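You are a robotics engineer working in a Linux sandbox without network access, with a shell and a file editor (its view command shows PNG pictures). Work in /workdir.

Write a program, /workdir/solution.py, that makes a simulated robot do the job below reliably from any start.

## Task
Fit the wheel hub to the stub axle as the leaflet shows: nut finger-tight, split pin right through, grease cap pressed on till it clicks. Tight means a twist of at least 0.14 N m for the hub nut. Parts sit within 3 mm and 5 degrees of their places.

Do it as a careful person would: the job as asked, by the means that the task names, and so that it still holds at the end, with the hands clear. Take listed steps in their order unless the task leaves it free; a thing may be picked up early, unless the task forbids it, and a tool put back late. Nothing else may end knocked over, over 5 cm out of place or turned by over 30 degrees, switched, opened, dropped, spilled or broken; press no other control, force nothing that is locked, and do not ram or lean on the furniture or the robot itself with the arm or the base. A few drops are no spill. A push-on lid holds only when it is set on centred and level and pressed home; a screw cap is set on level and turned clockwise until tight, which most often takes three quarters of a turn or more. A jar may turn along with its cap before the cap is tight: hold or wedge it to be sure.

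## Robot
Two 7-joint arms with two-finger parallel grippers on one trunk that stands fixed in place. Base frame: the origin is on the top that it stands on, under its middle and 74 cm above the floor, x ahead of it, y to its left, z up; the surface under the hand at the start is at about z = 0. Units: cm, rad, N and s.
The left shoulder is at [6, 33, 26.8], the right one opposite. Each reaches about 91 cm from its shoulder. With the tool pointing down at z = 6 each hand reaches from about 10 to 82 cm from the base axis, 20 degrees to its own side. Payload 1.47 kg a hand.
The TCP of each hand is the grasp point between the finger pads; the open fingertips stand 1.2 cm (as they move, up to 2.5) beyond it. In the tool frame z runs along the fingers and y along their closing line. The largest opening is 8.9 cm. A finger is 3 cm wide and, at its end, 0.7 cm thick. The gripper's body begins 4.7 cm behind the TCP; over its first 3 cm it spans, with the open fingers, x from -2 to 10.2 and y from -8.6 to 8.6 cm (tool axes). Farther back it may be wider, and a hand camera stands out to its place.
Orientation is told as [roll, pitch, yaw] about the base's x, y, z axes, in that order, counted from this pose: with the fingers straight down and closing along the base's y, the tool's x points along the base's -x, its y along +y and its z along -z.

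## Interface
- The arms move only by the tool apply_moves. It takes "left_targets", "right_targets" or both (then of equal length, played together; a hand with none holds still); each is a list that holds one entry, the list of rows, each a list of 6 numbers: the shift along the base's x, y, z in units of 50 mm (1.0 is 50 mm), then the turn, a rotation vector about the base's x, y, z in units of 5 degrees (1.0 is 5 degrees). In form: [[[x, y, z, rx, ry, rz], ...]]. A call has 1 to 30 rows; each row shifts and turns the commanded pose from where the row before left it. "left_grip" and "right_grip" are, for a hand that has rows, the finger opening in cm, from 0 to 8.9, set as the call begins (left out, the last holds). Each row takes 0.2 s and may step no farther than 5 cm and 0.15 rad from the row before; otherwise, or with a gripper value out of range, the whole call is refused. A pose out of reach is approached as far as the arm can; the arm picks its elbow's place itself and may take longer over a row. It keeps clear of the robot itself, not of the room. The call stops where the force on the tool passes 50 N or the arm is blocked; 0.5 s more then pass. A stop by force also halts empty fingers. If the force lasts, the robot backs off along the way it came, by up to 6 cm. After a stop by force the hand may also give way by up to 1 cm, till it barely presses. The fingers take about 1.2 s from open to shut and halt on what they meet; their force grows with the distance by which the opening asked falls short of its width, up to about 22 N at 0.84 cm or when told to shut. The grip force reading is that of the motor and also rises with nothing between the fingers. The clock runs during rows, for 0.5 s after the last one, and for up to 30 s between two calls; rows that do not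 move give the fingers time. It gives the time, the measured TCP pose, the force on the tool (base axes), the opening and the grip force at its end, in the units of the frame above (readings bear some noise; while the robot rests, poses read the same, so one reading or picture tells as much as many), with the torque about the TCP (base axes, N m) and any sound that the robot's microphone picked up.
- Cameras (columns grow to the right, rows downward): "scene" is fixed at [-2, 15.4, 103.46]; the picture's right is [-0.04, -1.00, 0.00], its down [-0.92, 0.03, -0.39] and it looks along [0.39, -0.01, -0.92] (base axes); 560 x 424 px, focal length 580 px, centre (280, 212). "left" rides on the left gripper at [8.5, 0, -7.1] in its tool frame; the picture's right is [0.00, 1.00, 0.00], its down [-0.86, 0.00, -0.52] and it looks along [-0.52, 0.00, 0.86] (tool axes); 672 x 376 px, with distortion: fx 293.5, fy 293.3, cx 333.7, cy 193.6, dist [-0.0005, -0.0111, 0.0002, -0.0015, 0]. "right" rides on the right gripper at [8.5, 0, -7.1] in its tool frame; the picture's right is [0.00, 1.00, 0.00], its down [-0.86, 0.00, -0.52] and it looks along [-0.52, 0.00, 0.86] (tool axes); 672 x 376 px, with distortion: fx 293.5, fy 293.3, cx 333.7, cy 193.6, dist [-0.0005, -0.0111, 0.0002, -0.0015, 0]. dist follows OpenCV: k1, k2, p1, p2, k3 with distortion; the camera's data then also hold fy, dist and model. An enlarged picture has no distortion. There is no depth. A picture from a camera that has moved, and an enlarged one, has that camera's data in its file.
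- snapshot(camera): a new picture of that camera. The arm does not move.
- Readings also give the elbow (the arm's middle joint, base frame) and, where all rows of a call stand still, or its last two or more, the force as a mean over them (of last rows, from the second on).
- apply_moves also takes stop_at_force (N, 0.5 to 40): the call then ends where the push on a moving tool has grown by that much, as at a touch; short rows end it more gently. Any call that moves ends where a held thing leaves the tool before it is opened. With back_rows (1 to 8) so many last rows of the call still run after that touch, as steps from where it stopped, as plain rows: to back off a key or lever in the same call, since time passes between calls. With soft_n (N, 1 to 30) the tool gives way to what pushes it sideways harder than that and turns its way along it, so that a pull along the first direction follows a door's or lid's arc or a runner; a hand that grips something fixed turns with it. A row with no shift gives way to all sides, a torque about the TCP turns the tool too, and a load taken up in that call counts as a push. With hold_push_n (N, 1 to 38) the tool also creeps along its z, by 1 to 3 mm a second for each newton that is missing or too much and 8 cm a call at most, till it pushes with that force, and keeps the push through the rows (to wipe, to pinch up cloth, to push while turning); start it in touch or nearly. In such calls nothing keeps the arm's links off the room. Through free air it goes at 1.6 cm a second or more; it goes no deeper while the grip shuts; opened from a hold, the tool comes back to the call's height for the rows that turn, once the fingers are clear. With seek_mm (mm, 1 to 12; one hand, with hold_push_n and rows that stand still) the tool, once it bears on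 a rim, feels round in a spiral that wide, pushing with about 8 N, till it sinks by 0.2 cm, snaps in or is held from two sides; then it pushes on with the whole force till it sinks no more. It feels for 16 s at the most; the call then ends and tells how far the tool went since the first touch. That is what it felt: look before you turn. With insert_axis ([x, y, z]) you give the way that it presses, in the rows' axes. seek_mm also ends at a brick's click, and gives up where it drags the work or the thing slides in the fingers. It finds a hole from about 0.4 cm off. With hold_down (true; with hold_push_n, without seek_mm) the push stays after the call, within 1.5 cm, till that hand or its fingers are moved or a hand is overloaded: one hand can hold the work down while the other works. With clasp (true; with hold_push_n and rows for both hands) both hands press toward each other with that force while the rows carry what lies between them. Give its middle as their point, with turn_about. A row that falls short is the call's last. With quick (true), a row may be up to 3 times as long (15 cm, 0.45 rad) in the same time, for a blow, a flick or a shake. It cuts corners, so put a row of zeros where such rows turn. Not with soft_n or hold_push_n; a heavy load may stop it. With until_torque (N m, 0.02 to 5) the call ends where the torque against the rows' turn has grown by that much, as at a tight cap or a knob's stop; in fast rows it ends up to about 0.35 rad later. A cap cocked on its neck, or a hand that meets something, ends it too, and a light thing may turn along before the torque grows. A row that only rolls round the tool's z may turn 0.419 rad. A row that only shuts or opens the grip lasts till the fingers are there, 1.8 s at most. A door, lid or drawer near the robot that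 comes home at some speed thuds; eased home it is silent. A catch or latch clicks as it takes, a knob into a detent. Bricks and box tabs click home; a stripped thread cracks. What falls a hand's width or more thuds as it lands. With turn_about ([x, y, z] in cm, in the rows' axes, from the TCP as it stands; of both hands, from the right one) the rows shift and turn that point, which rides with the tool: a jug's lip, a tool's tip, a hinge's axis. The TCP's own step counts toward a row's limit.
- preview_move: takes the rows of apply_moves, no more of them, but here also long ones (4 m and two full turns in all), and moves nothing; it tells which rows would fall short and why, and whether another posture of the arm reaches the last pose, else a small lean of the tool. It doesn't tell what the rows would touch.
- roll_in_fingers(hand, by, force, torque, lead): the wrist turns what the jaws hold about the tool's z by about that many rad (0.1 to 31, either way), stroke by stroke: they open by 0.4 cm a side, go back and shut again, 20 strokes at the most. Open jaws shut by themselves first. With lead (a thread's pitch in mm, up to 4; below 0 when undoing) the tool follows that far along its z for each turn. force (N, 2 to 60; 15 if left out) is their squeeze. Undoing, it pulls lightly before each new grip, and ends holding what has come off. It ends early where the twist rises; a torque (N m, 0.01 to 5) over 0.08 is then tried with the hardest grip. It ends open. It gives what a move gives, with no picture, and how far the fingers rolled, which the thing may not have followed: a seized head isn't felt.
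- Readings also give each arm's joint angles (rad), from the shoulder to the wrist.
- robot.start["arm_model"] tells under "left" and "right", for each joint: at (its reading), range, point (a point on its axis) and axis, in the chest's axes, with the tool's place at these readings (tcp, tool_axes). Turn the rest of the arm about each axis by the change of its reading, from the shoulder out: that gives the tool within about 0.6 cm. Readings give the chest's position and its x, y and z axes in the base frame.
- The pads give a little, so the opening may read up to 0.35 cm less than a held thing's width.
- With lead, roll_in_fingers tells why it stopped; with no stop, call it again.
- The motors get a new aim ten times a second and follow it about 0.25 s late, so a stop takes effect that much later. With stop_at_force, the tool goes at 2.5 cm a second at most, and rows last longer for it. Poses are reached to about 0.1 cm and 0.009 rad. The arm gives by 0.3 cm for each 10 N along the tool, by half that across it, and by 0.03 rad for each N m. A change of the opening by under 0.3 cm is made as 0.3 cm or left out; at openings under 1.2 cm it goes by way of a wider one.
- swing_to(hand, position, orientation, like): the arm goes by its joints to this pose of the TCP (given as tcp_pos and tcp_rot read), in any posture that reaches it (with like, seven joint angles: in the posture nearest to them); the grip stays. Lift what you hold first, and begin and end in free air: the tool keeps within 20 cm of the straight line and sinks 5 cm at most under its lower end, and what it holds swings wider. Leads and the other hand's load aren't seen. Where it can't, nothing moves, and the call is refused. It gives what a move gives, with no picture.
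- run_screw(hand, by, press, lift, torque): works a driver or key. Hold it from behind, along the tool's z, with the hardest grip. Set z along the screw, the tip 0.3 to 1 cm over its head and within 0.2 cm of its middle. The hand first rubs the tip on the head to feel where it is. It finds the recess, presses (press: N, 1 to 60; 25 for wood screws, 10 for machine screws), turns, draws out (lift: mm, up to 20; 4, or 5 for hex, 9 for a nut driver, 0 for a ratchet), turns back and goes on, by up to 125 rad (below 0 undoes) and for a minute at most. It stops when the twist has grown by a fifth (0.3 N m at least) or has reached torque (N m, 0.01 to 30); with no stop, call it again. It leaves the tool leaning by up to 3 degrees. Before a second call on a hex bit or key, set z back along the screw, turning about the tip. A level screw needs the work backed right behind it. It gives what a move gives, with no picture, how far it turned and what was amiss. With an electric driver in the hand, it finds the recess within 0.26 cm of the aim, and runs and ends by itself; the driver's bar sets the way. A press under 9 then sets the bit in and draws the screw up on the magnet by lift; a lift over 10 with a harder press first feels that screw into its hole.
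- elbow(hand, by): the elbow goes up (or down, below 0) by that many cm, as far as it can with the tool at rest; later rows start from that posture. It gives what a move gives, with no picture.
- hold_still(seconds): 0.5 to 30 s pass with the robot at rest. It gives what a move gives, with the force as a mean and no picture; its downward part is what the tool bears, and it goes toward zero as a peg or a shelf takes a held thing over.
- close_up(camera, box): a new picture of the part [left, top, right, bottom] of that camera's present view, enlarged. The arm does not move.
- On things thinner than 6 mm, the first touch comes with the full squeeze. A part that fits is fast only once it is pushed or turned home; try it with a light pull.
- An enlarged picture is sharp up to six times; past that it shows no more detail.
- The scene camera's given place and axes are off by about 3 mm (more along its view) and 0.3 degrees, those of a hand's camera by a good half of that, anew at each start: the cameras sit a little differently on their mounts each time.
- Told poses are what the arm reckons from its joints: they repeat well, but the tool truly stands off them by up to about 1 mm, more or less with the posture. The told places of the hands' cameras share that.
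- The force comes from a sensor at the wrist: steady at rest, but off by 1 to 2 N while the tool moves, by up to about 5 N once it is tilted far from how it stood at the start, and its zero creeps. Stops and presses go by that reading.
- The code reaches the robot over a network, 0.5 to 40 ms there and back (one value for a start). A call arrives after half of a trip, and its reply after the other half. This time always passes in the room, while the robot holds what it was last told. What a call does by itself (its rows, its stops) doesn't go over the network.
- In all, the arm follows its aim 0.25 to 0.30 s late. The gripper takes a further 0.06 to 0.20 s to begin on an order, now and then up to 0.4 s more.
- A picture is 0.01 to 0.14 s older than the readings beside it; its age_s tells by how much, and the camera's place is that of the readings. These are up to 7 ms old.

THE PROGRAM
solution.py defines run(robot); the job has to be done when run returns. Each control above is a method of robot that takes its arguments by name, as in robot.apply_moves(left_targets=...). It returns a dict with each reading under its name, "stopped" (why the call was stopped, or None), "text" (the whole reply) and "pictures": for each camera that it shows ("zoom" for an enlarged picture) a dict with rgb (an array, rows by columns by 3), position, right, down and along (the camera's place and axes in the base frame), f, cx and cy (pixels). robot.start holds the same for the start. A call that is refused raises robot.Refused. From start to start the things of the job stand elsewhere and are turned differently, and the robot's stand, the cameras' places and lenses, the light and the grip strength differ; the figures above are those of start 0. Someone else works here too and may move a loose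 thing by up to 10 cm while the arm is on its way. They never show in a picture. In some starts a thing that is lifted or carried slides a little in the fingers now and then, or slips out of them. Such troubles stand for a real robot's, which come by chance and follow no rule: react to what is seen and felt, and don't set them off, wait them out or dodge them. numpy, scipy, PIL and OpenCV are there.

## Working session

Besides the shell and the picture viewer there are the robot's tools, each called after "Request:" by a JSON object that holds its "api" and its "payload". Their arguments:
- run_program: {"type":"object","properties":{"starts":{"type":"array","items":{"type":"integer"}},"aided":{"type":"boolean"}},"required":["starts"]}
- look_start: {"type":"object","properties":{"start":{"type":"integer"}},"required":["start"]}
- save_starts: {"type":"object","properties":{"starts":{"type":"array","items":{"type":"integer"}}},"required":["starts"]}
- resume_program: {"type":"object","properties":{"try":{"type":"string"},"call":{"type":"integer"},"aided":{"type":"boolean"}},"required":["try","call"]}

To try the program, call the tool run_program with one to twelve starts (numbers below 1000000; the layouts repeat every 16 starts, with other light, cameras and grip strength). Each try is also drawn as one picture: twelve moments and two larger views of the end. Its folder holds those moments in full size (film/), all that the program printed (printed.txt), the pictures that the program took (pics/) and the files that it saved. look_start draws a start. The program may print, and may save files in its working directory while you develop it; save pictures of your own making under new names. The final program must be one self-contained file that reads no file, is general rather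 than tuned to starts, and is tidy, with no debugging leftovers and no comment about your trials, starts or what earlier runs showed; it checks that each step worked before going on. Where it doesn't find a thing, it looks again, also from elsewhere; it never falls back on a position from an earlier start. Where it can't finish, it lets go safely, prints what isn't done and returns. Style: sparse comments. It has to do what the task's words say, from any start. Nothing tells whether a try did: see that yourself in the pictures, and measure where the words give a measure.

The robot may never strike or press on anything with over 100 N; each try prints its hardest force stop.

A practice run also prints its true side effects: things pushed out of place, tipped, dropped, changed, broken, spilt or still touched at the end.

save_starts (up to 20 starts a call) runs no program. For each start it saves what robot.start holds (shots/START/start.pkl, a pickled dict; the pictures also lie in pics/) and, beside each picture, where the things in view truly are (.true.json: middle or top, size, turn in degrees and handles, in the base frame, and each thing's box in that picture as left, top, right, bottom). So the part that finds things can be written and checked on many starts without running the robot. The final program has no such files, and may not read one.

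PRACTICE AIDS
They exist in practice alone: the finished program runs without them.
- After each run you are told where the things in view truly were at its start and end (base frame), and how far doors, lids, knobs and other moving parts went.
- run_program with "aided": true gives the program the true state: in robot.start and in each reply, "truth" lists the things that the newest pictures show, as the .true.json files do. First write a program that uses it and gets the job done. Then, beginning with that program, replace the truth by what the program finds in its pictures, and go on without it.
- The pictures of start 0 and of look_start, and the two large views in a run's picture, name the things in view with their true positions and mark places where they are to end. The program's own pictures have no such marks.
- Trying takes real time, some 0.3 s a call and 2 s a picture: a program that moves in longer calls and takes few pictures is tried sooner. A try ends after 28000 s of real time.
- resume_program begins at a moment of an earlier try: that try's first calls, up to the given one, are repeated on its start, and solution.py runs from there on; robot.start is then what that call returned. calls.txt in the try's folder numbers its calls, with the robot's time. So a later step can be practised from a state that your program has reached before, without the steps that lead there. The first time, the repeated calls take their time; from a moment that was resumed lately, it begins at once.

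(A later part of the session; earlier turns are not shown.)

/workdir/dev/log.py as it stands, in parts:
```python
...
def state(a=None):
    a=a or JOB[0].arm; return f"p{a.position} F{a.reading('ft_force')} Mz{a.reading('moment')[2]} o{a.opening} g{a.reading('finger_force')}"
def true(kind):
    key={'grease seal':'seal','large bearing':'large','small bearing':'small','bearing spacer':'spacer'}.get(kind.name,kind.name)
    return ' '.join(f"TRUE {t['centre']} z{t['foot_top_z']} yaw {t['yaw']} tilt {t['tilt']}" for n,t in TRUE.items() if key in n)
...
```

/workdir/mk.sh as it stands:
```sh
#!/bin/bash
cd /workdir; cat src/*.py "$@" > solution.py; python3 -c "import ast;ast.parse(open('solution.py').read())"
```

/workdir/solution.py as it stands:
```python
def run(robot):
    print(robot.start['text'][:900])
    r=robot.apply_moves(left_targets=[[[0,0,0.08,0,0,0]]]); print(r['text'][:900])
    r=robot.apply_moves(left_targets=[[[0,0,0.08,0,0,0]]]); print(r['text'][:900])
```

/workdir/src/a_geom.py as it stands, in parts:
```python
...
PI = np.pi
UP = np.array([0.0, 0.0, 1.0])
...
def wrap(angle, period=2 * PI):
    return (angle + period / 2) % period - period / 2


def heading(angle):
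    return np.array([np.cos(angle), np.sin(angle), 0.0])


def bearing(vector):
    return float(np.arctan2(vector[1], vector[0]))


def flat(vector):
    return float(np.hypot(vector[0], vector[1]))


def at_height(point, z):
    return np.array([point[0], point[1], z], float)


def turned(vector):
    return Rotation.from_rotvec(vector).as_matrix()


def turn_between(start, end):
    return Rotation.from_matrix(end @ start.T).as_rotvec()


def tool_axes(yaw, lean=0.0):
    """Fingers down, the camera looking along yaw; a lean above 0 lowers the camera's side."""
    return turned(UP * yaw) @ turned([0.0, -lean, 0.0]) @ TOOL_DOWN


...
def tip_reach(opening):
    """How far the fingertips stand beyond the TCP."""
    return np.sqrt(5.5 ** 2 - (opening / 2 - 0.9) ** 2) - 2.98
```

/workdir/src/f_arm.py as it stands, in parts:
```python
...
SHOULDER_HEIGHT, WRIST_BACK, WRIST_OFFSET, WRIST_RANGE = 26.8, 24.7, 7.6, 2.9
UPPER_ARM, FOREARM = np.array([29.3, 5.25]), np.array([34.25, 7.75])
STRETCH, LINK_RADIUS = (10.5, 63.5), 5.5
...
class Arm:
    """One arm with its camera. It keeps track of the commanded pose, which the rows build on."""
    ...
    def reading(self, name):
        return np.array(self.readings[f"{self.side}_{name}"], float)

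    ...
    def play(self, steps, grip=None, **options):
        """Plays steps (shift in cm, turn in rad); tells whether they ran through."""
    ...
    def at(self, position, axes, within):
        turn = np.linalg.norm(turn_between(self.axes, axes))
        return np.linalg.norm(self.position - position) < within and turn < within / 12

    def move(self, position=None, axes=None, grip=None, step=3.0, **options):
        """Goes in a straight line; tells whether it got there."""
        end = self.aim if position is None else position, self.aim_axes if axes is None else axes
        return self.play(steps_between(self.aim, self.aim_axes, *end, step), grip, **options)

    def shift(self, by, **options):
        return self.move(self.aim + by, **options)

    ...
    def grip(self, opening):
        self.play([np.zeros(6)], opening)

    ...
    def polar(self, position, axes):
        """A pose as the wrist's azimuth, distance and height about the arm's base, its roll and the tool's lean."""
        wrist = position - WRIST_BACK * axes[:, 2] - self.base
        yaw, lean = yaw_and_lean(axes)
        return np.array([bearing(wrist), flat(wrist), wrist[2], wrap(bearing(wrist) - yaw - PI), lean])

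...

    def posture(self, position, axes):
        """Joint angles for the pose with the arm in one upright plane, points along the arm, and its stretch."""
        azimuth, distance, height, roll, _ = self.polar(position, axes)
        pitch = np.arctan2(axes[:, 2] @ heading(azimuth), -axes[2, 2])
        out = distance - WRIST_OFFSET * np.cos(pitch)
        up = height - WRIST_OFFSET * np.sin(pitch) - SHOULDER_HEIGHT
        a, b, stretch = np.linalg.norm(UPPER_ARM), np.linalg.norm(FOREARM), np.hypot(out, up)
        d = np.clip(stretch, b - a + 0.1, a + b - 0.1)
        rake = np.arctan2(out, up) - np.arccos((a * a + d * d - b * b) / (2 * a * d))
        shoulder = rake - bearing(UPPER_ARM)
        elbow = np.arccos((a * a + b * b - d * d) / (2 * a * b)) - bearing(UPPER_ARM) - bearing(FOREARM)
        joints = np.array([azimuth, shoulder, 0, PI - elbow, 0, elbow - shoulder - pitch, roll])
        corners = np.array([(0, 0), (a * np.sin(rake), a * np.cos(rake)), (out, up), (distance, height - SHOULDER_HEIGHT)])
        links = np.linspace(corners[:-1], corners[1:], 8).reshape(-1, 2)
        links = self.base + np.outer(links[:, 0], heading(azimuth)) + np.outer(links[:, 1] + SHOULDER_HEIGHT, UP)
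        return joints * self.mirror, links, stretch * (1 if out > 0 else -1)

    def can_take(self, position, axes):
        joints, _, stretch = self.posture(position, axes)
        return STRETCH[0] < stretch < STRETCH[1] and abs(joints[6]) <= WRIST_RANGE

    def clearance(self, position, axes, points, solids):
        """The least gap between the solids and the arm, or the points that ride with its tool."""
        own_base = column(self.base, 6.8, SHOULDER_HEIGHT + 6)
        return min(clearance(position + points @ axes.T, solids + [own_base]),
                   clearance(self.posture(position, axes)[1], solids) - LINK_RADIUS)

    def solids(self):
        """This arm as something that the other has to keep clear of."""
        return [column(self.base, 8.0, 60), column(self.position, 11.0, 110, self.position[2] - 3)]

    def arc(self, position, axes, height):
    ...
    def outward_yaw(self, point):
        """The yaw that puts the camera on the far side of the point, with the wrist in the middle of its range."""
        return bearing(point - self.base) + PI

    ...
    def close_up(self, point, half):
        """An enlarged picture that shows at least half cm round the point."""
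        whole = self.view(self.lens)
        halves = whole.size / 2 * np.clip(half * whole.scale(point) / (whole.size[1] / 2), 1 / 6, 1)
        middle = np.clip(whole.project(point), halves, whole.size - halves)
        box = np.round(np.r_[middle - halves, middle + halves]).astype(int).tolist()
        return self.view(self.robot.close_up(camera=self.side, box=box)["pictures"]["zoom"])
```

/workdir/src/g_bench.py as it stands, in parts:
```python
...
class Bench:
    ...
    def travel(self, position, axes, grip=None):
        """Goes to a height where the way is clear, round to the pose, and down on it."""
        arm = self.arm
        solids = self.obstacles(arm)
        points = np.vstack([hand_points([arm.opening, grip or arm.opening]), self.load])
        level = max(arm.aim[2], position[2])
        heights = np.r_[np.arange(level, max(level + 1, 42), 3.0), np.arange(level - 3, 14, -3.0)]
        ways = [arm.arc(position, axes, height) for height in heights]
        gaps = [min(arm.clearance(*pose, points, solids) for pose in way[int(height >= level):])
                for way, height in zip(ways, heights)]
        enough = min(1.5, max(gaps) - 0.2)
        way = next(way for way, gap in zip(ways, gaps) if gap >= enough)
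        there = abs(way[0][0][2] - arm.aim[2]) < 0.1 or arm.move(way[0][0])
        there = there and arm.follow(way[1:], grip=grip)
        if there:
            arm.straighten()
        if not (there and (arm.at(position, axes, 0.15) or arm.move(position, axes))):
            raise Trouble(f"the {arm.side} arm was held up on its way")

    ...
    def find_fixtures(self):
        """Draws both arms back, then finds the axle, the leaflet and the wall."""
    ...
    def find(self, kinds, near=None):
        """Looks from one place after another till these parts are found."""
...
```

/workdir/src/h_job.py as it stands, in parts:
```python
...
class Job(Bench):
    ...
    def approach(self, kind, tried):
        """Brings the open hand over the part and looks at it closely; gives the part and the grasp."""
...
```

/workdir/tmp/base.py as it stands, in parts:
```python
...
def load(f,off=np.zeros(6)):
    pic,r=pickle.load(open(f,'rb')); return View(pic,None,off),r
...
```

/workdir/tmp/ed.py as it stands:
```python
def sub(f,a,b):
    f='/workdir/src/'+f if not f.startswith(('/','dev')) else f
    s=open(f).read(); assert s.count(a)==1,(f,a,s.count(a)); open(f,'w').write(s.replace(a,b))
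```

Request:
{"api": "resume_program", "payload": {"try": "033_start37", "call": 96, "aided": true}}

```text
start 37: the program ran to its end; ended at 135 s after 2 calls; force stops 0; side effects: none; picture: runs/034_start37/film.png
truly, at the start (base frame, cm): brown grease seal middle [26.1, 48.0, 0.4], turned 19.0 degrees; large taper bearing middle [44.4, 38.7, 0.8], turned 136.0 degrees; black bearing spacer middle [26.3, 36.0, 1.1], turned -104.0 degrees; wheel hub middle [49.8, 24.4, 2.7], turned 132.0 degrees; small taper bearing middle [60.0, 33.7, 0.7], turned 122.0 degrees; thrust washer middle [13.9, 8.5, 1.5], turned -114.0 degrees; split pin middle [11.4, 2.9, 1.5], turned -114.0 degrees; orange centring ring middle [40.1, 8.9, 0.5], turned 174.0 degrees; hub nut middle [37.2, 27.0, 0.5], turned -26.0 degrees; grease cap middle [24.3, 13.6, 1.9], turned -123.0 degrees; leaflet middle [54.7, -0.2, 13.3], turned -132.0 degrees; ribbed parts rest middle [12.6, 5.5, 0.7], turned -114.0 degrees
truly, at the end (base frame, cm): brown grease seal middle [26.1, 48.0, 0.4], turned 19.0 degrees; large taper bearing middle [44.4, 38.7, 0.8], turned 136.0 degrees; black bearing spacer middle [26.4, 36.0, 1.1], turned -103.0 degrees; wheel hub middle [49.8, 24.4, 2.7], turned 132.0 degrees; small taper bearing middle [60.0, 33.7, 0.7], turned 122.0 degrees; thrust washer middle [13.9, 8.5, 1.5], turned -114.0 degrees; slotted nut lock middle [12.4, 16.3, 0.9], turned 165.0 degrees; split pin middle [11.4, 2.9, 1.5], turned -114.0 degrees; orange centring ring middle [40.1, 8.9, 0.5], turned 174.0 degrees; hub nut middle [37.2, 27.0, 0.5], turned -26.0 degrees; grease cap middle [24.3, 13.6, 1.9], turned -123.0 degrees; leaflet middle [54.7, -0.2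, 13.3], turned -132.0 degrees
time_s: 133.4
left_tcp_pos: [44.46, 38.72, 8.85]
left_tcp_rot: [0.002, 0.002, -2.185]
left_ft_force: [0.2, -0.2, 0.2]
left_moment: [0.03, 0.01, 0.0]
left_opening: 5.95
left_finger_force: 0.1
left_joint angles: [0.0, -0.028, -0.147, 2.524, -0.007, 0.642, 0.815]
left_elbow: [10.42, 33.81, 56.21]
right_tcp_pos: [22.11, -13.88, 59.95]
right_tcp_rot: [0.0, -0.002, 0.0]
right_ft_force: [0.1, -0.6, 0.0]
right_moment: [0.07, 0.0, 0.0]
right_opening: 8.88
right_finger_force: 0.0
right_joint angles: [0.764, -0.295, 0.063, 1.152, 0.023, 2.283, -2.3]
right_elbow: [3.2, -35.19, 56.38]
left joints allow a turn about the tool's z of: [3.84, -2.094]
chest position: [0.0, 0.01, 26.8]
chest axes: [[1.0, 0.0, 0.0], [0.0, 1.0, 0.0], [0.0, 0.0, 1.0]]
time_s: 134.2
left_tcp_pos: [44.46, 38.73, 9.3]
left_tcp_rot: [0.003, 0.004, -2.185]
left_ft_force: [0.2, 0.3, 0.1]
left_moment: [-0.05, 0.03, 0.0]
left_opening: 5.95
left_finger_force: 0.0
left_joint angles: [-0.002, -0.04, -0.147, 2.522, -0.01, 0.654, 0.817]
left_elbow: [10.0, 33.8, 56.3]
right_tcp_pos: [22.11, -13.87, 59.95]
right_tcp_rot: [0.0, 0.0, 0.0]
right_ft_force: [0.1, -0.5, -0.4]
right_moment: [0.06, 0.0, 0.0]
right_opening: 8.88
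right_finger_force: 0.0
right_joint angles: [0.764, -0.295, 0.063, 1.152, 0.023, 2.283, -2.3]
right_elbow: [3.31, -35.21, 56.4]
left joints allow a turn about the tool's z of: [3.84, -2.094]
chest position: [0.0, 0.01, 26.8]
chest axes: [[1.0, 0.0, 0.0], [0.0, 1.0, 0.0], [0.0, 0.0, 1.0]]
time_s: 134.9
left_tcp_pos: [44.45, 38.73, 9.61]
left_tcp_rot: [0.002, 0.004, -2.185]
left_ft_force: [0.2, 0.0, -0.2]
left_moment: [0.01, 0.01, -0.01]
left_opening: 5.95
left_finger_force: 0.0
left_joint angles: [-0.002, -0.047, -0.147, 2.52, -0.012, 0.665, 0.819]
left_elbow: [9.79, 33.82, 56.31]
right_tcp_pos: [22.11, -13.87, 59.95]
right_tcp_rot: [0.0, 0.0, 0.0]
right_ft_force: [0.4, -0.4, -0.2]
right_moment: [0.04, 0.06, 0.0]
right_opening: 8.88
right_finger_force: 0.1
right_joint angles: [0.764, -0.295, 0.063, 1.152, 0.023, 2.283, -2.3]
right_elbow: [3.31, -35.21, 56.4]
left joints allow a turn about the tool's z of: [3.84, -2.094]
chest position: [0.0, 0.01, 26.8]
chest axes: [[1.0, 0.0, 0.0], [0.0, 1.0, 0.0], [0.0, 0.0, 1.0]]
```

```bash
cd /workdir && python3 - <<'E'
exec(open('tmp/ed.py').read())
sub('f_arm.py','''    def shift(self, by, **options):''','''    def trim(self):
        """In free air: makes up for what the measured pose lacks of the aim; tells whether it is there."""
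        position, axes = self.aim, self.aim_axes
        if self.at(position, axes, 0.07):
            return True
        self.aim, self.aim_axes = self.position, self.axes
        return self.move(position, axes)

    def shift(self, by, **options):''')
sub('g_bench.py','''        if not (there and (arm.at(position, axes, 0.15) or arm.move(position, axes))):
''','''        if not (there and (arm.at(position, axes, 0.07) or arm.move(position, axes) and arm.trim())):
''')
E
cat > dev/x_large.py <<'E'


def run(robot):
    job = Job(robot); job.find_fixtures(); arm=job.arm
    job.find([LARGE,HUB])
    for lean, roll, d in ((-0.45,0,0.35),(-0.45,0.1,0.35),(0.45,0.05,0.45),(-0.3,0,0.3),(-0.6,0.1,0.45),(-0.8,0.14,0.5)):
      try:
        thing, grasp = job.approach(LARGE, [])
        arm = job.arm
        yaw=arm.outward_yaw(thing.foot)+0.2
        u=heading(yaw+PI/2)
        axes=turned(np.cross(-UP,u)*roll)@tool_axes(yaw,lean)
        low=min((np.array([s,-0.38,tip_reach(0.8)]) for s in (1.5,-1.5)),key=lambda p:(axes@p)[2])
        along=-np.sign(low[0])*-heading(yaw)
        Ln=d/np.tan(abs(lean)); a=(Ln-2.74*d*np.tan(roll)/Ln)/2
        position=thing.foot+u*np.sqrt(1.37**2-a*a)-a*along+(1.5-d)*UP-axes@low
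        job.travel(position+6*UP,axes,1.9)
        ok=arm.move(position+1*UP, axes, step=1.0,stop_at_force=4); arm.trim()
        ok=arm.move(position, step=0.12, stop_at_force=2.5)
        v=arm.close_up(thing.foot+UP,3.5)
        arm.grip(0); arm.play([np.zeros(6)]*2)
        out=f'lean {lean} roll {roll} d {d} ok {ok} dz {arm.position[2]-position[2]:.2f} F {arm.reading("ft_force")} o {arm.opening} g {arm.reading("finger_force")}:'
        p=arm.aim.copy()
        arm.shift(2*UP,step=0.5)
        v=arm.close_up(thing.foot+3*UP,3.5); out+=f'\n   o {arm.opening} g {arm.reading("finger_force")} '+true(LARGE)
        for _ in range(3): arm.shift(3*u); arm.shift(-3*u)
        arm.play([np.zeros(6)]*30)
        v=arm.close_up(thing.foot+3*UP,3.5); out+=f'\n   o {arm.opening} g {arm.reading("finger_force")} '+true(LARGE)
        print(out)
        arm.move(p,step=0.2,stop_at_force=3); arm.grip(1.9); arm.shift(7*UP)
      except Trouble as e: print(lean,e)
E
./mk.sh dev/log.py dev/x_large.py
```

```text
(no output)
```

Request:
{"api": "run_program", "payload": {"starts": [36,37], "aided": true}}

```text
start 36: the program ran to its end; ended at 280 s after 200 calls; force stops 0; side effects: none; picture: runs/035_start36/film.png
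truly, at the start (base frame, cm): brown grease seal middle [21.5, -21.1, 0.4], turned -90.0 degrees; large taper bearing middle [18.7, -1.3, 0.8], turned -144.0 degrees; black bearing spacer middle [17.5, -10.9, 1.1], turned -33.0 degrees; wheel hub middle [33.2, -4.7, 2.7], turned 96.0 degrees; small taper bearing middle [14.2, 13.0, 0.7], turned 156.0 degrees; thrust washer middle [58.4, -31.8, 1.5], turned -52.0 degrees; slotted nut lock middle [42.3, -43.3, 0.9], turned 137.0 degrees; split pin middle [62.2, -36.7, 1.5], turned -52.0 degrees; orange centring ring middle [74.3, -28.6, 0.5], turned 37.0 degrees; hub nut middle [42.0, -36.3, 0.5], turned -85.0 degrees; grease cap middle [33.7, -28.4, 1.9], turned -53.0 degrees; leaflet middle [58.0, 4.6, 13.3], turned -50.0 degrees; ribbed parts rest middle [60.4, -34.4, 0.7], turned -52.0 degrees
truly, at the end (base frame, cm): brown grease seal middle [21.5, -21.1, 0.4], turned -90.0 degrees; large taper bearing middle [15.1, -0.5, 0.8], turned -136.0 degrees; black bearing spacer middle [17.5, -10.9, 1.1], turned -33.0 degrees; wheel hub middle [33.2, -4.7, 2.7], turned 96.0 degrees; small taper bearing middle [14.2, 13.0, 0.7], turned 156.0 degrees; thrust washer middle [58.4, -31.8, 1.5], turned -52.0 degrees; slotted nut lock middle [42.3, -43.3, 0.9], turned 137.0 degrees; orange centring ring middle [74.3, -28.6, 0.5], turned 37.0 degrees; hub nut middle [42.0, -36.3, 0.5], turned -85.0 degrees; grease cap middle [33.7, -28.4, 1.9], turned -53.0 degrees; leaflet middle [58.0, 4.6, 13.3], turned -50.0 degrees
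lean -0.45 roll 0 d 0.35 ok True dz 0.24 F [-1.2 -5.6 18.3] o 0.0 g 22.2:
   o 0.0 g 19.8 TRUE [18.5, -1.3, 0.8] z[0.0, 1.5] yaw -142.0 tilt 0
   o 0.0 g 20.0 TRUE [18.5, -1.3, 0.8] z[0.0, 1.5] yaw -142.0 tilt 0
lean -0.45 roll 0.1 d 0.35 ok True dz 0.10 F [0.4 0.1 1.7] o 0.68 g 27.7:
   o 0.0 g 22.9 TRUE [17.2, -0.8, 0.8] z[0.0, 1.5] yaw -141.0 tilt 0
   o 0.0 g 22.9 TRUE [17.2, -0.8, 0.8] z[0.0, 1.5] yaw -141.0 tilt 0
lean 0.45 roll 0.05 d 0.45 ok True dz 0.10 F [ 0.1 -0.8  1.4] o 0.68 g 28.4:
   o 0.0 g 21.0 TRUE [16.3, -0.2, 0.8] z[0.0, 1.5] yaw -149.0 tilt 0
   o 0.0 g 20.4 TRUE [16.3, -0.2, 0.8] z[0.0, 1.5] yaw -149.0 tilt 0
lean -0.3 roll 0 d 0.3 ok True dz 0.22 F [-0.9 -6.7 21. ] o 0.0 g 21.9:
   o 0.0 g 22.4 TRUE [15.2, -0.4, 0.8] z[0.0, 1.5] yaw -141.0 tilt 0
   o 0.0 g 22.6 TRUE [15.2, -0.4, 0.8] z[0.0, 1.5] yaw -141.0 tilt 0
lean -0.6 roll 0.1 d 0.45 ok True dz 0.01 F [0.5 0.6 0. ] o 0.72 g 27.7:
   o 0.72 g 28.0 TRUE [15.2, -0.5, 2.7] z[1.9, 3.6] yaw -137.0 tilt 1
   o 0.72 g 27.7 TRUE [15.2, -0.5, 2.7] z[1.8, 3.5] yaw -137.0 tilt 2
TROUBLE 280.0 the right arm was held up on its way
-0.8 the right arm was held up on its way

start 37: the program ran to its end; ended at 291 s after 208 calls; force stops 0; side effects: none; picture: runs/035_start37/film.png
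truly, at the start (base frame, cm): brown grease seal middle [26.1, 48.0, 0.4], turned 19.0 degrees; large taper bearing middle [44.4, 38.7, 0.8], turned 136.0 degrees; black bearing spacer middle [26.3, 36.0, 1.1], turned -104.0 degrees; wheel hub middle [49.8, 24.4, 2.7], turned 132.0 degrees; small taper bearing middle [60.0, 33.7, 0.7], turned 122.0 degrees; thrust washer middle [13.9, 8.5, 1.5], turned -114.0 degrees; split pin middle [11.4, 2.9, 1.5], turned -114.0 degrees; orange centring ring middle [40.1, 8.9, 0.5], turned 174.0 degrees; hub nut middle [37.2, 27.0, 0.5], turned -26.0 degrees; grease cap middle [24.3, 13.6, 1.9], turned -123.0 degrees; leaflet middle [54.7, -0.2, 13.3], turned -132.0 degrees; ribbed parts rest middle [12.6, 5.5, 0.7], turned -114.0 degrees
truly, at the end (base frame, cm): brown grease seal middle [26.1, 48.0, 0.4], turned 19.0 degrees; large taper bearing middle [43.7, 39.2, 0.8], turned 151.0 degrees; black bearing spacer middle [26.3, 36.0, 1.1], turned -104.0 degrees; wheel hub middle [49.8, 24.4, 2.7], turned 132.0 degrees; small taper bearing middle [60.0, 33.7, 0.7], turned 122.0 degrees; thrust washer middle [13.9, 8.5, 1.5], turned -114.0 degrees; slotted nut lock middle [12.4, 16.3, 0.9], turned 165.0 degrees; split pin middle [11.4, 2.9, 1.5], turned -114.0 degrees; orange centring ring middle [40.1, 8.9, 0.5], turned 174.0 degrees; hub nut middle [37.2, 27.0, 0.5], turned -26.0 degrees; grease cap middle [24.3, 13.6, 1.9], turned -123.0 degrees; leaflet middle [54.7, -0.2, 13.3], turned -132.0 degrees
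lean -0.45 roll 0 d 0.35 ok True dz -0.01 F [ 0.4 -1.1  1.2] o 0.77 g 24.9:
   o 0.72 g 24.6 TRUE [43.9, 38.6, 2.7] z[1.7, 3.7] yaw 146.0 tilt 5
   o 0.72 g 25.0 TRUE [43.9, 38.6, 2.7] z[1.6, 3.8] yaw 146.0 tilt 5
lean -0.45 roll 0.1 d 0.35 ok True dz -0.01 F [ 0.4 -0.6 -0.1] o 0.77 g 24.8:
   o 0.77 g 24.8 TRUE [43.8, 38.7, 2.6] z[1.8, 3.5] yaw 150.0 tilt 2
   o 0.77 g 24.6 TRUE [43.8, 38.7, 2.6] z[1.7, 3.6] yaw 151.0 tilt 3
lean 0.45 roll 0.05 d 0.45 ok True dz 0.09 F [-0.3  0.1  1.4] o 0.72 g 24.7:
   o 0.0 g 18.3 TRUE [44.4, 39.1, 0.8] z[0.0, 1.5] yaw 134.0 tilt 0
   o 0.0 g 18.3 TRUE [44.4, 39.1, 0.8] z[0.0, 1.5] yaw 134.0 tilt 0
lean -0.3 roll 0 d 0.3 ok True dz 0.18 F [-0.9  0.4  5.6] o 0.0 g 19.5:
   o 0.0 g 20.3 TRUE [44.2, 39.2, 0.8] z[0.0, 1.5] yaw 139.0 tilt 0
   o 0.0 g 20.1 TRUE [44.2, 39.2, 0.8] z[0.0, 1.5] yaw 139.0 tilt 0
lean -0.6 roll 0.1 d 0.45 ok True dz 0.05 F [ 0.6 -0.7  0.7] o 0.72 g 25.0:
   o 0.72 g 25.3 TRUE [43.9, 39.1, 2.5] z[1.4, 3.6] yaw 146.0 tilt 6
   o 0.72 g 24.8 TRUE [43.9, 39.0, 2.5] z[1.4, 3.7] yaw 147.0 tilt 7
lean -0.8 roll 0.14 d 0.5 ok True dz 0.04 F [ 0.4 -1.   0.5] o 0.77 g 25.0:
   o 0.77 g 24.5 TRUE [43.7, 39.2, 2.6] z[1.8, 3.5] yaw 151.0 tilt 2
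   o 0.77 g 24.5 TRUE [43.7, 39.2, 2.6] z[1.7, 3.6] yaw 151.0 tilt 3
```

```bash
cd /workdir && dev/lg 035_start36 260 290; cat > tmp/t1.py <<'E'
exec(open('/workdir/tmp/sim.py').read())
E
sed -n 1,60p tmp/sim.py
```

```text
 263.5 plan_grasp -> <right turn 180 lean 0 shift 0> 
 271.4 approach -> <large bearing [15.12 -0.47 0.01] -0.0 q0.94> <right turn 180 lean 0 shift 0> #196 TRUE [15.1,-0.5,0.8] z[0.0,1.5] yaw -136.0 tilt 0
 279.2 #200 [14.41,-1.15,14.8] F [0.6,0.0,-0.1] ["right OOR: row 1 (row 1: the arm would meet the robot's body; short by 1.1 cm and 0.017 rad)"]
 280.0 TROUBLE in travel : the right arm was held up on its way p[14.41 -1.15 14.8] F[0.6 0. -0.1] Mz0.05 o1.92 g0.1
exec(open('/workdir/tmp/base.py').read())
for f in ['f_arm','g_bench','h_job']: exec(open('/workdir/src/'+f+'.py').read())
class FakeArm:
    def __init__(s,V,n,axle=None):
        s.v=get(V,n); _,_,s.position,s.axes,s.opening,_=V[n]; s.axle=axle
    def close_up(s,*a): return s.v
Q=[]
_r=refine
def refine(*a,**k):
    r=_r(*a,**k); Q.append((round(r[0],2),np.round(r[1],2).tolist(),round(float(np.degrees(np.arccos(min(1,r[2][2,2])))),1))); return r
def hold_of(kind,off,yaw=0): return Hold(kind,np.array(off,float),TOOL_DOWN.T@turned(UP*np.radians(yaw)))
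```

```bash
cd /workdir && cat > dev/x_large.py <<'E'


def run(robot):
    job = Job(robot); job.find_fixtures(); arm=job.arm
    job.find([LARGE,HUB])
    sets=((-0.5,0.2,0.55),(-0.6,0.1,0.6),(-0.6,0.22,0.6),(-0.7,0.1,0.75),(-0.7,0.26,0.8),(-0.7,0.18,0.62))
    for k,(lean, roll, d) in enumerate(sets):
      try:
        thing, grasp = job.approach(LARGE, [])
        arm = job.arm
        yaw=arm.outward_yaw(thing.foot)+0.2
        u=heading(yaw+PI/2)
        axes=turned(np.cross(-UP,u)*roll)@tool_axes(yaw,lean)
        low=min((np.array([s,-0.38,tip_reach(0.8)]) for s in (1.5,-1.5)),key=lambda p:(axes@p)[2])
        along=-np.sign(low[0])*-heading(yaw)
        Ln=d/np.tan(abs(lean)); a=(Ln-2.74*d*np.tan(roll)/Ln)/2
        position=thing.foot+u*np.sqrt(1.37**2-a*a)-a*along+(1.5-d)*UP-axes@low
        job.travel(position+6*UP,axes,1.9)
        ok=arm.move(position+1*UP, axes, step=1.0,stop_at_force=4); arm.trim()
        ok=arm.move(position, step=0.12, stop_at_force=2.5)
        arm.grip(0); arm.play([np.zeros(6)]*2)
        out=f'lean {lean} roll {roll} d {d} ok {ok} dz {arm.position[2]-position[2]:.2f} F {arm.reading("ft_force")} o {arm.opening}:'
        p=arm.aim.copy(); off=arm.position-thing.foot
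        arm.shift(2*UP,step=0.5)
        v=arm.close_up(thing.foot+3*UP,3.5); out+=f' o {arm.opening} '+true(LARGE)[-28:]
        for _ in range(2): arm.shift(3*u); arm.shift(-3*u)
        arm.play([np.zeros(6)]*30)
        v=arm.close_up(thing.foot+3*UP,3.5); out+=f' o {arm.opening} '+true(LARGE)[-28:]
        print(out)
        if k<len(sets)-1:
            arm.move(p,step=0.2,stop_at_force=3); arm.grip(1.9); arm.shift(7*UP)
        else:
            arm.shift(13*UP); R=turned(UP*(arm.outward_yaw(arm.axle)+0.2-yaw))
            job.travel(arm.axle+14*UP+R@off,R@axes); v=arm.close_up(arm.axle+14*UP,3.5); print('over',arm.axle,true(LARGE))
            arm.move(arm.axle+12.2*UP+R@off,step=0.2,stop_at_force=3); v=arm.close_up(arm.axle+13*UP,3.5); print('hung',state(),true(LARGE))
            arm.grip(1.9); arm.shift(3*UP); v=arm.close_up(arm.axle+9*UP,4.5); print('let go',true(LARGE))
      except Trouble as e: print(lean,e)
E
./mk.sh dev/log.py dev/x_large.py
```

```text
(no output)
```

Request:
{"api": "run_program", "payload": {"starts": [37,35,38,44], "aided": true}}

```text
start 37: the program ran to its end; ended at 311 s after 205 calls; force stops 0; side effects: none; picture: runs/036_start37/film.png
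truly, at the start (base frame, cm): brown grease seal middle [26.1, 48.0, 0.4], turned 19.0 degrees; large taper bearing middle [44.4, 38.7, 0.8], turned 136.0 degrees; black bearing spacer middle [26.3, 36.0, 1.1], turned -104.0 degrees; wheel hub middle [49.8, 24.4, 2.7], turned 132.0 degrees; small taper bearing middle [60.0, 33.7, 0.7], turned 122.0 degrees; thrust washer middle [13.9, 8.5, 1.5], turned -114.0 degrees; split pin middle [11.4, 2.9, 1.5], turned -114.0 degrees; orange centring ring middle [40.1, 8.9, 0.5], turned 174.0 degrees; hub nut middle [37.2, 27.0, 0.5], turned -26.0 degrees; grease cap middle [24.3, 13.6, 1.9], turned -123.0 degrees; leaflet middle [54.7, -0.2, 13.3], turned -132.0 degrees; ribbed parts rest middle [12.6, 5.5, 0.7], turned -114.0 degrees
truly, at the end (base frame, cm): brown grease seal middle [26.1, 48.0, 0.4], turned 19.0 degrees; large taper bearing middle [33.9, 19.8, 5.8], turned 127.0 degrees; black bearing spacer middle [26.3, 36.0, 1.1], turned -104.0 degrees; wheel hub middle [49.8, 24.4, 2.7], turned 132.0 degrees; small taper bearing middle [60.0, 33.7, 0.7], turned 122.0 degrees; thrust washer middle [13.9, 8.5, 1.5], turned -114.0 degrees; slotted nut lock middle [12.4, 16.3, 0.9], turned 165.0 degrees; split pin middle [11.4, 2.9, 1.5], turned -114.0 degrees; orange centring ring middle [40.1, 8.9, 0.5], turned 174.0 degrees; hub nut middle [37.2, 27.0, 0.5], turned -26.0 degrees; grease cap middle [24.3, 13.6, 1.9], turned -123.0 degrees; leaflet middle [54.7, -0.2, 13.3], turned -132.0 degrees; ribbed parts rest middle [12.6, 5.5, 0.7], turned -114.0 degrees
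lean -0.5 roll 0.2 d 0.55 ok True dz 0.08 F [ 0.8 -0.5  1.1] o 0.77: o 0.72 [0.9, 3.7] yaw 146.0 tilt 11 o 0.72 [0.9, 3.8] yaw 146.0 tilt 12
lean -0.6 roll 0.1 d 0.6 ok True dz 0.03 F [ 0.4 -0.5  0.8] o 0.8: o 0.8 z[1.8, 3.6] yaw 152.0 tilt 3 o 0.77 z[1.8, 3.6] yaw 152.0 tilt 3
lean -0.6 roll 0.22 d 0.6 ok True dz -0.05 F [ 0.5 -0.5  0.3] o 0.8: o 0.77 z[1.3, 3.7] yaw 155.0 tilt 8 o 0.77 z[1.3, 3.7] yaw 156.0 tilt 8
lean -0.7 roll 0.1 d 0.75 ok True dz 0.16 F [ 1.3 -0.8  3. ] o 0.8: o 0.8 z[1.7, 3.9] yaw 165.0 tilt 5 o 0.8 z[1.7, 3.9] yaw 165.0 tilt 6
lean -0.7 roll 0.26 d 0.8 ok True dz 0.14 F [ 0.1 -1.   0.4] o 0.77: o 0.77 z[1.9, 3.4] yaw 167.0 tilt 1 o 0.77 z[1.9, 3.5] yaw 167.0 tilt 1
lean -0.7 roll 0.18 d 0.62 ok True dz 0.01 F [ 0.6 -1.1  0.9] o 0.8: o 0.8 z[1.9, 3.6] yaw 167.0 tilt 2 o 0.8 z[2.0, 3.7] yaw 168.0 tilt 2
over [33.97 19.78 -0.01] TRUE [33.9, 19.9, 14.8] z[13.9, 15.6] yaw 133.0 tilt 2
hung p[33.4  18.56 16.3 ] F[ 0.1 -0.4 -0.8] Mz0.02 o0.77 g25.1 TRUE [34.1, 19.7, 13.3] z[12.4, 14.2] yaw 133.0 tilt 2
let go TRUE [33.9, 19.8, 5.8] z[5.0, 6.5] yaw 127.0 tilt 0

start 35: the program ran to its end; ended at 320 s after 206 calls; force stops 0; side effects: wh inner is still touched; picture: runs/036_start35/film.png
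truly, at the start (base frame, cm): brown grease seal middle [14.5, 24.8, 0.4], turned -71.0 degrees; large taper bearing middle [37.4, 47.8, 0.8], turned 4.0 degrees; black bearing spacer middle [30.0, 44.7, 1.1], turned 105.0 degrees; wheel hub middle [29.5, 33.2, 2.7], turned -29.0 degrees; thrust washer middle [22.0, 3.4, 1.5], turned -118.0 degrees; slotted nut lock middle [11.5, -4.0, 0.9], turned -28.0 degrees; split pin middle [19.0, -2.0, 1.5], turned -118.0 degrees; orange centring ring middle [25.1, -12.9, 0.5], turned 69.0 degrees; hub nut middle [4.7, 17.2, 0.5], turned -38.0 degrees; grease cap middle [20.3, 13.5, 1.9], turned -40.0 degrees; leaflet middle [52.9, 17.7, 13.3], turned -100.0 degrees; ribbed parts rest middle [20.4, 0.5, 0.7], turned -118.0 degrees
truly, at the end (base frame, cm): brown grease seal middle [14.5, 24.8, 0.4], turned -71.0 degrees; large taper bearing middle [26.0, 26.0, 22.9], turned 5.0 degrees; black bearing spacer middle [30.0, 44.7, 1.1], turned 105.0 degrees; wheel hub middle [29.5, 33.2, 2.7], turned -29.0 degrees; small taper bearing middle [19.7, 61.1, 0.7], turned -19.0 degrees; thrust washer middle [22.0, 3.4, 1.5], turned -118.0 degrees; slotted nut lock middle [11.5, -4.0, 0.9], turned -28.0 degrees; split pin middle [19.0, -2.0, 1.5], turned -118.0 degrees; orange centring ring middle [25.1, -12.9, 0.5], turned 69.0 degrees; hub nut middle [4.7, 17.2, 0.5], turned -38.0 degrees; grease cap middle [20.3, 13.5, 1.9], turned -40.0 degrees; leaflet middle [52.9, 17.7, 13.3], turned -100.0 degrees; ribbed parts rest middle [20.4, 0.5, 0.7], turned -118.0 degrees
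lean -0.5 roll 0.2 d 0.55 ok True dz 0.03 F [ 0.1 -0.2 -0.2] o 0.0: o 0.0 ] z[0.0, 1.5] yaw 6.0 tilt 0 o 0.0 ] z[0.0, 1.5] yaw 6.0 tilt 0
lean -0.6 roll 0.1 d 0.6 ok True dz 0.04 F [ 0.8 -0.4  1.2] o 0.76: o 0.76  z[2.0, 3.6] yaw 14.0 tilt 1 o 0.76  z[2.0, 3.6] yaw 14.0 tilt 1
lean -0.6 roll 0.22 d 0.6 ok True dz -0.08 F [ 0.6 -0.1  0.9] o 0.79: o 0.79  z[2.0, 3.5] yaw 21.0 tilt 0 o 0.72  z[1.4, 3.5] yaw 21.0 tilt 4
lean -0.7 roll 0.1 d 0.75 ok True dz 0.04 F [1.5 0.  2.3] o 0.79: o 0.79  z[2.0, 3.5] yaw 30.0 tilt 0 o 0.79  z[2.0, 3.5] yaw 30.0 tilt 0
lean -0.7 roll 0.26 d 0.8 ok True dz -0.03 F [ 0.2 -1.   0.5] o 0.83: o 0.83  z[1.7, 3.5] yaw 34.0 tilt 3 o 0.83  z[1.7, 3.5] yaw 34.0 tilt 4
lean -0.7 roll 0.18 d 0.62 ok True dz 0.01 F [ 0.1 -0.5  0.5] o 0.76: o 0.76  z[2.0, 3.6] yaw 43.0 tilt 1 o 0.76  z[1.9, 3.5] yaw 43.0 tilt 1
TROUBLE 319.9 the left arm was held up on its way
-0.7 the left arm was held up on its way

start 38: the program ran to its end; ended at 124 s after 91 calls; force stops 0; side effects: none; picture: runs/036_start38/film.png
truly, at the start (base frame, cm): brown grease seal middle [17.1, -1.2, 0.4], turned 71.0 degrees; large taper bearing middle [44.1, -20.9, 0.8], turned -22.0 degrees; black bearing spacer middle [25.9, -20.8, 1.1], turned 67.0 degrees; wheel hub middle [30.1, -6.7, 2.7], turned -142.0 degrees; small taper bearing middle [37.8, 0.9, 0.7], turned 130.0 degrees; thrust washer middle [64.8, -20.6, 1.5], turned -39.0 degrees; slotted nut lock middle [35.4, -38.2, 0.9], turned 5.0 degrees; split pin middle [69.6, -24.6, 1.5], turned -39.0 degrees; orange centring ring middle [58.0, -26.3, 0.5], turned -162.0 degrees; hub nut middle [36.7, -25.7, 0.5], turned -160.0 degrees; grease cap middle [48.8, -13.5, 1.9], turned -60.0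 degrees; leaflet middle [54.7, 10.0, 13.3], turned -50.0 degrees; ribbed parts rest middle [67.4, -22.7, 0.7], turned -39.0 degrees
truly, at the end (base frame, cm): brown grease seal middle [17.1, -1.2, 0.4], turned 71.0 degrees; large taper bearing middle [43.8, -20.9, 0.8], turned -14.0 degrees; black bearing spacer middle [25.9, -20.8, 1.1], turned 67.0 degrees; wheel hub middle [30.1, -6.7, 2.7], turned -142.0 degrees; small taper bearing middle [37.8, 0.9, 0.7], turned 130.0 degrees; thrust washer middle [64.8, -20.6, 1.5], turned -39.0 degrees; slotted nut lock middle [35.4, -38.2, 0.9], turned 5.0 degrees; orange centring ring middle [58.0, -26.3, 0.5], turned -162.0 degrees; hub nut middle [36.7, -25.7, 0.5], turned -160.0 degrees; grease cap middle [48.8, -13.5, 1.9], turned -60.0 degrees; ribbed parts rest middle [67.4, -22.7, 0.7], turned -39.0 degrees; leaflet middle [54.7, 10.0, 13.3], turned -50.0 degrees
lean -0.5 roll 0.2 d 0.55 ok True dz -0.04 F [0.1 0.2 0.7] o 0.76: o 0.76 z[1.6, 3.6] yaw -16.0 tilt 5 o 0.76 z[1.6, 3.6] yaw -16.0 tilt 5
TROUBLE 117.7 the right arm was held up on its way
-0.6 the right arm was held up on its way
TROUBLE 119.2 the right arm was held up on its way
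-0.6 the right arm was held up on its way
TROUBLE 120.7 the right arm was held up on its way
-0.7 the right arm was held up on its way
TROUBLE 122.2 the right arm was held up on its way
-0.7 the right arm was held up on its way
TROUBLE 123.7 the right arm was held up on its way
-0.7 the right arm was held up on its way

start 44: the program ran to its end; ended at 292 s after 204 calls; force stops 0; side effects: wh inner is still touched; picture: runs/036_start44/film.png
truly, at the start (base frame, cm): brown grease seal middle [14.7, -6.4, 0.4], turned -11.0 degrees; large taper bearing middle [42.5, 7.7, 0.8], turned -37.0 degrees; black bearing spacer middle [19.4, -17.9, 1.1], turned -1.0 degrees; wheel hub middle [40.9, -11.0, 2.7], turned -163.0 degrees; small taper bearing middle [6.8, -20.9, 0.7], turned 69.0 degrees; thrust washer middle [42.6, -48.3, 1.5], turned -98.0 degrees; slotted nut lock middle [29.6, -57.7, 0.9], turned -114.0 degrees; split pin middle [41.8, -54.4, 1.5], turned -98.0 degrees; orange centring ring middle [21.1, -28.2, 0.5], turned -53.0 degrees; hub nut middle [31.1, -37.7, 0.5], turned 123.0 degrees; grease cap middle [42.0, -37.8, 1.9], turned 174.0 degrees; ribbed parts rest middle [42.2, -51.5, 0.7], turned -98.0 degrees; leaflet middle [63.1, -29.9, 13.3], turned -81.0 degrees
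truly, at the end (base frame, cm): brown grease seal middle [14.7, -6.4, 0.4], turned -11.0 degrees; large taper bearing middle [38.2, -14.9, 15.9], turned -30.0 degrees; black bearing spacer middle [19.4, -17.9, 1.1], turned -1.0 degrees; wheel hub middle [40.9, -11.0, 2.7], turned -163.0 degrees; small taper bearing middle [6.8, -20.9, 0.7], turned 69.0 degrees; thrust washer middle [42.6, -48.3, 1.5], turned -98.0 degrees; slotted nut lock middle [29.6, -57.7, 0.9], turned -114.0 degrees; split pin middle [41.8, -54.4, 1.5], turned -98.0 degrees; orange centring ring middle [21.1, -28.2, 0.5], turned -53.0 degrees; hub nut middle [31.1, -37.7, 0.5], turned 123.0 degrees; grease cap middle [42.0, -37.8, 1.9], turned 174.0 degrees; leaflet middle [63.1, -29.9, 13.3], turned -81.0 degrees; ribbed parts rest middle [42.2, -51.5, 0.7], turned -98.0 degrees
lean -0.5 roll 0.2 d 0.55 ok True dz 0.01 F [1.  0.4 1. ] o 0.76: o 0.76 z[1.6, 3.5] yaw -33.0 tilt 4 o 0.76 z[1.5, 3.5] yaw -32.0 tilt 5
lean -0.6 roll 0.1 d 0.6 ok True dz 0.06 F [0.9 0.3 0.7] o 0.76: o 0.76 z[1.9, 3.5] yaw -24.0 tilt 1 o 0.76 z[1.9, 3.5] yaw -23.0 tilt 1
lean -0.6 roll 0.22 d 0.6 ok True dz 0.01 F [0.9 0.  0.3] o 0.8: o 0.76 z[1.5, 3.6] yaw -21.0 tilt 6 o 0.76 z[1.5, 3.6] yaw -21.0 tilt 6
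lean -0.7 roll 0.1 d 0.75 ok True dz 0.09 F [ 1.9 -0.3  2.6] o 0.84: o 0.84 z[1.9, 3.8] yaw -14.0 tilt 4 o 0.84 z[1.9, 3.8] yaw -14.0 tilt 5
lean -0.7 roll 0.26 d 0.8 ok True dz 0.02 F [ 1.  -0.1  0.1] o 0.84: o 0.8 z[1.5, 3.5] yaw -11.0 tilt 4 o 0.8 z[1.5, 3.5] yaw -10.0 tilt 5
lean -0.7 roll 0.18 d 0.62 ok True dz 0.04 F [ 1.1 -0.4  0.2] o 0.76: o 0.76  z[2.0, 3.5] yaw -6.0 tilt 0 o 0.76  z[2.0, 3.5] yaw -6.0 tilt 0
TROUBLE 292.3 the right arm was held up on its way
-0.7 the right arm was held up on its way
```

```bash
cd /workdir && dev/lg 036_start37 300 320; echo; dev/lg 036_start35 310 330;echo; dev/lg 036_start38 100 119.5; echo; dev/lg 036_start44 280 300; grep -h calibrate runs/036_start*/log.txt | cut -c1-80
```

```text
 319.2 #206 [25.0,24.58,26.1] F [-0.1,-0.8,-1.0] ['left OOR: row 1 (row 1: joint 2,4 at its end (1 is at the shoulder); short by 0.9 cm and 0.017 rad)']
 319.9 TROUBLE in travel : the left arm was held up on its way p[25. 24.58 26.1] F[-0.1 -0.8 -1.] Mz0.09 o0.68 g28.1

 112.2 plan_grasp -> <right turn 120 lean 0 shift 0.4> 
 114.2 #87 [43.59,-23.35,16.31] F [-0.3,0.3,-0.3] ['right OOR: row 15 (row 15: joint 6,7 at its end (1 is at the shoulder); short by 0.6 cm and 0.087 rad']
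 117.7 TROUBLE in travel : the right arm was held up on its way p[43.59 -23.35 16.31] F[-0.3 0.3 -0.3] Mz0.01 o6.0 g0.0
 117.7 plan_grasp -> <right turn 120 lean 0 shift 0.4> 
 117.7 #88 [43.59,-23.34,16.32] F [-0.3,0.2,-0.3] ['right OOR: row 1 (row 1: joint 6,7 at its end (1 is at the shoulder); short by 0.6 cm and 0.087 rad)']
 119.2 TROUBLE in travel : the right arm was held up on its way p[43.59 -23.34 16.32] F[-0.3 0.2 -0.3] Mz0.01 o6.0 g0.0
 119.2 plan_grasp -> <right turn 120 lean 0 shift 0.4> 
 119.2 #89 [43.59,-23.35,16.31] F [-0.4,0.4,-0.2] ['right OOR: row 1 (row 1: joint 6,7 at its end (1 is at the shoulder); short by 0.6 cm and 0.087 rad)']

 288.2 #204 [38.87,-16.59,18.75] F [0.3,-0.4,-1.0] ["st 10: the arm was blocked (arm near the robot's body)"]
 292.3 TROUBLE in travel : the right arm was held up on its way p[38.87 -16.59 18.75] F[0.3 -0.4 -1.] Mz0.05 o0.76 g23.4
  46.7 calibrate -> None left [24.97 23.   -0.03] 90.0 [ 0.12  0.01  0.26 -0.07 
  47.6 calibrate -> None left [33.97 19.78 -0.01] 44.9 [-0.27 -0.06  0.2   0.02 
  50.9 calibrate -> None right [ 36.66 -15.55  -0.02] 135.3 [0.04 0.07 0.13 0.04
  47.4 calibrate -> None right [ 35.03 -26.97  -0.03] 89.9 [-0.05 -0.23  0.14  0
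```

```bash
cd /workdir && python3 - <<'E'
exec(open('tmp/ed.py').read())
s=open('src/f_arm.py').read()
a=s.index('    def posture(self'); b=s.index('    def clearance(self')
s=s[:a]+'''    def posture(self, position, axes):
        """Joint angles for the pose with the arm in one upright plane, points along the arm, and its stretch."""
        down = axes[:, 2]
        hand = position - WRIST_BACK * down - self.base
        a, b = np.linalg.norm(UPPER_ARM), np.linalg.norm(FOREARM)
        offset = unit(np.cross(down, np.cross(heading(bearing(hand)), down)))
        for _ in range(5):
            wrist = hand - WRIST_OFFSET * offset
            ahead, out, up = heading(bearing(wrist)), flat(wrist), wrist[2] - SHOULDER_HEIGHT
            stretch = np.hypot(out, up)
            d = np.clip(stretch, b - a + 0.1, a + b - 0.1)
            rake = np.arctan2(out, up) - np.arccos((a * a + d * d - b * b) / (2 * a * d))
            shoulder = rake - bearing(UPPER_ARM)
            elbow = np.arccos((a * a + b * b - d * d) / (2 * a * b)) - bearing(UPPER_ARM) - bearing(FOREARM)
            forearm = ahead * np.sin(elbow - shoulder) - UP * np.cos(elbow - shoulder)
            offset = unit(offset + 2 * unit(forearm - (forearm @ down) * down))
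        roll = self.polar(position, axes)[3]
        joints = np.array([bearing(wrist), shoulder, 0, PI - elbow,
                           angle_about(forearm, np.cross(UP, ahead), np.cross(offset, down)),
                           np.arccos(np.clip(forearm @ down, -1, 1)), roll + wrap(angle_about(down, offset, axes[:, 0]) - roll)])
        corners = np.array([SHOULDER_HEIGHT * UP, (SHOULDER_HEIGHT + a * np.cos(rake)) * UP + a * np.sin(rake) * ahead, wrist, hand])
        links = self.base + np.linspace(corners[:-1], corners[1:], 8).reshape(-1, 3)
        return joints * self.mirror, links, stretch * (1 if hand @ ahead > 0 else -1)

    def can_take(self, position, axes):
        """Whether the pose is in reach, with the wrist off its stops and not stretched out straight."""
        joints, _, stretch = self.posture(position, axes)
        roll = max(abs(joints[6]), abs(self.polar(position, axes)[3]))
        return STRETCH[0] < stretch < STRETCH[1] and roll <= WRIST_RANGE and abs(joints[4]) < 1.4 and joints[5] > 0.15

'''+s[b:]
open('src/f_arm.py','w').write(s)
sub('a_geom.py','''def at_height(''','''def unit(vector):
    return vector / (np.linalg.norm(vector) + 1e-9)


def angle_about(axis, start, end):
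    return float(np.arctan2(axis @ np.cross(start, end), start @ end))


def at_height(''')
E
cat > tmp/t1.py <<'E'
exec(open('/workdir/tmp/sim.py').read())
class R: start=pickle.load(open('/workdir/shots/0/start.pkl','rb'))
rng=np.random.default_rng(0)
for side in('left','right'):
    arm=Arm(R,side); M=R.start['arm_model'][side]
    def fk(q):
        P=np.array(M['point']); A=np.array(M['axis']); t=np.array(M['tcp']); X=np.array(M['tool_axes']).T
        for i in range(7):
            Rm=turned(A[i]*(q[i]-M['at'][i])); p=P[i].copy()
            P=(P-p)@Rm.T+p; A=A@Rm.T; t=Rm@(t-p)+p; X=Rm@X
        return t+26.8*UP,X
    errs=[];n=0; t0=time.time()
    for _ in range(400):
        p=arm.base+rng.uniform(15,70)*heading(rng.uniform(-1,1))+rng.uniform(2,30)*UP; ax=tool_axes(rng.uniform(0,6.3),rng.uniform(-.7,.7))
        if arm.can_take(p,ax):
            q=arm.posture(p,ax)[0]; t,X=fk(q); errs.append((np.linalg.norm(t-p),np.linalg.norm(turn_between(X,ax)),q[5]))
    e=np.array(errs); print(side,len(e),np.percentile(e[:,0],[50,90,100]),np.percentile(e[:,1],[50,90,100]),time.time()-t0)
    for r in (17,18,20,25,30): print(r,[round(arm.posture(arm.base+r*heading(0)+z*UP,tool_axes(PI))[0][5],2) for z in (2.3,10,20,30)],[int(arm.can_take(arm.base+r*heading(0)+z*UP,tool_axes(PI))) for z in (2.3,10,20,30)])
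E
python3 tmp/t1.py
```

```text
left 322 [ 0.025  0.029 13.369] [0.    0.    0.107] 0.24111366271972656
17 [np.float64(0.52), np.float64(1.09), np.float64(1.43), np.float64(1.65)] [0, 1, 1, 1]
18 [np.float64(0.47), np.float64(1.03), np.float64(1.38), np.float64(1.62)] [0, 1, 1, 1]
20 [np.float64(0.41), np.float64(0.92), np.float64(1.31), np.float64(1.57)] [1, 1, 1, 1]
25 [np.float64(0.35), np.float64(0.76), np.float64(1.16), np.float64(1.46)] [1, 1, 1, 1]
30 [np.float64(0.36), np.float64(0.69), np.float64(1.07), np.float64(1.38)] [1, 1, 1, 1]
right 335 [ 0.021  0.026 14.005] [0.    0.    0.452] 0.2462456226348877
17 [np.float64(0.52), np.float64(1.09), np.float64(1.43), np.float64(1.65)] [0, 1, 1, 1]
18 [np.float64(0.47), np.float64(1.03), np.float64(1.38), np.float64(1.62)] [0, 1, 1, 1]
20 [np.float64(0.41), np.float64(0.92), np.float64(1.31), np.float64(1.57)] [1, 1, 1, 1]
25 [np.float64(0.35), np.float64(0.76), np.float64(1.16), np.float64(1.46)] [1, 1, 1, 1]
30 [np.float64(0.36), np.float64(0.69), np.float64(1.07), np.float64(1.38)] [1, 1, 1, 1]
```

```bash
cd /workdir && python3 - <<'E'
exec(open('tmp/ed.py').read())
sub('f_arm.py','''            offset = unit(offset + 2 * unit(forearm - (forearm @ down) * down))
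        roll''','''            offset = unit(offset + 0.9 * unit(forearm - (forearm @ down) * down))
        roll''')
sub('f_arm.py','for _ in range(5):\n            wrist','for _ in range(6):\n            wrist')
sub('f_arm.py','np.arccos(np.clip(forearm @ down, -1, 1)), roll','np.arctan2(forearm @ offset, forearm @ down), roll')
E
python3 tmp/t1.py | grep -v float
```

```text
left 322 [0.029 0.06  0.152] [0.001 0.002 0.007] 0.25722670555114746
right 333 [0.024 0.061 2.755] [0.    0.002 0.647] 0.25458693504333496
```

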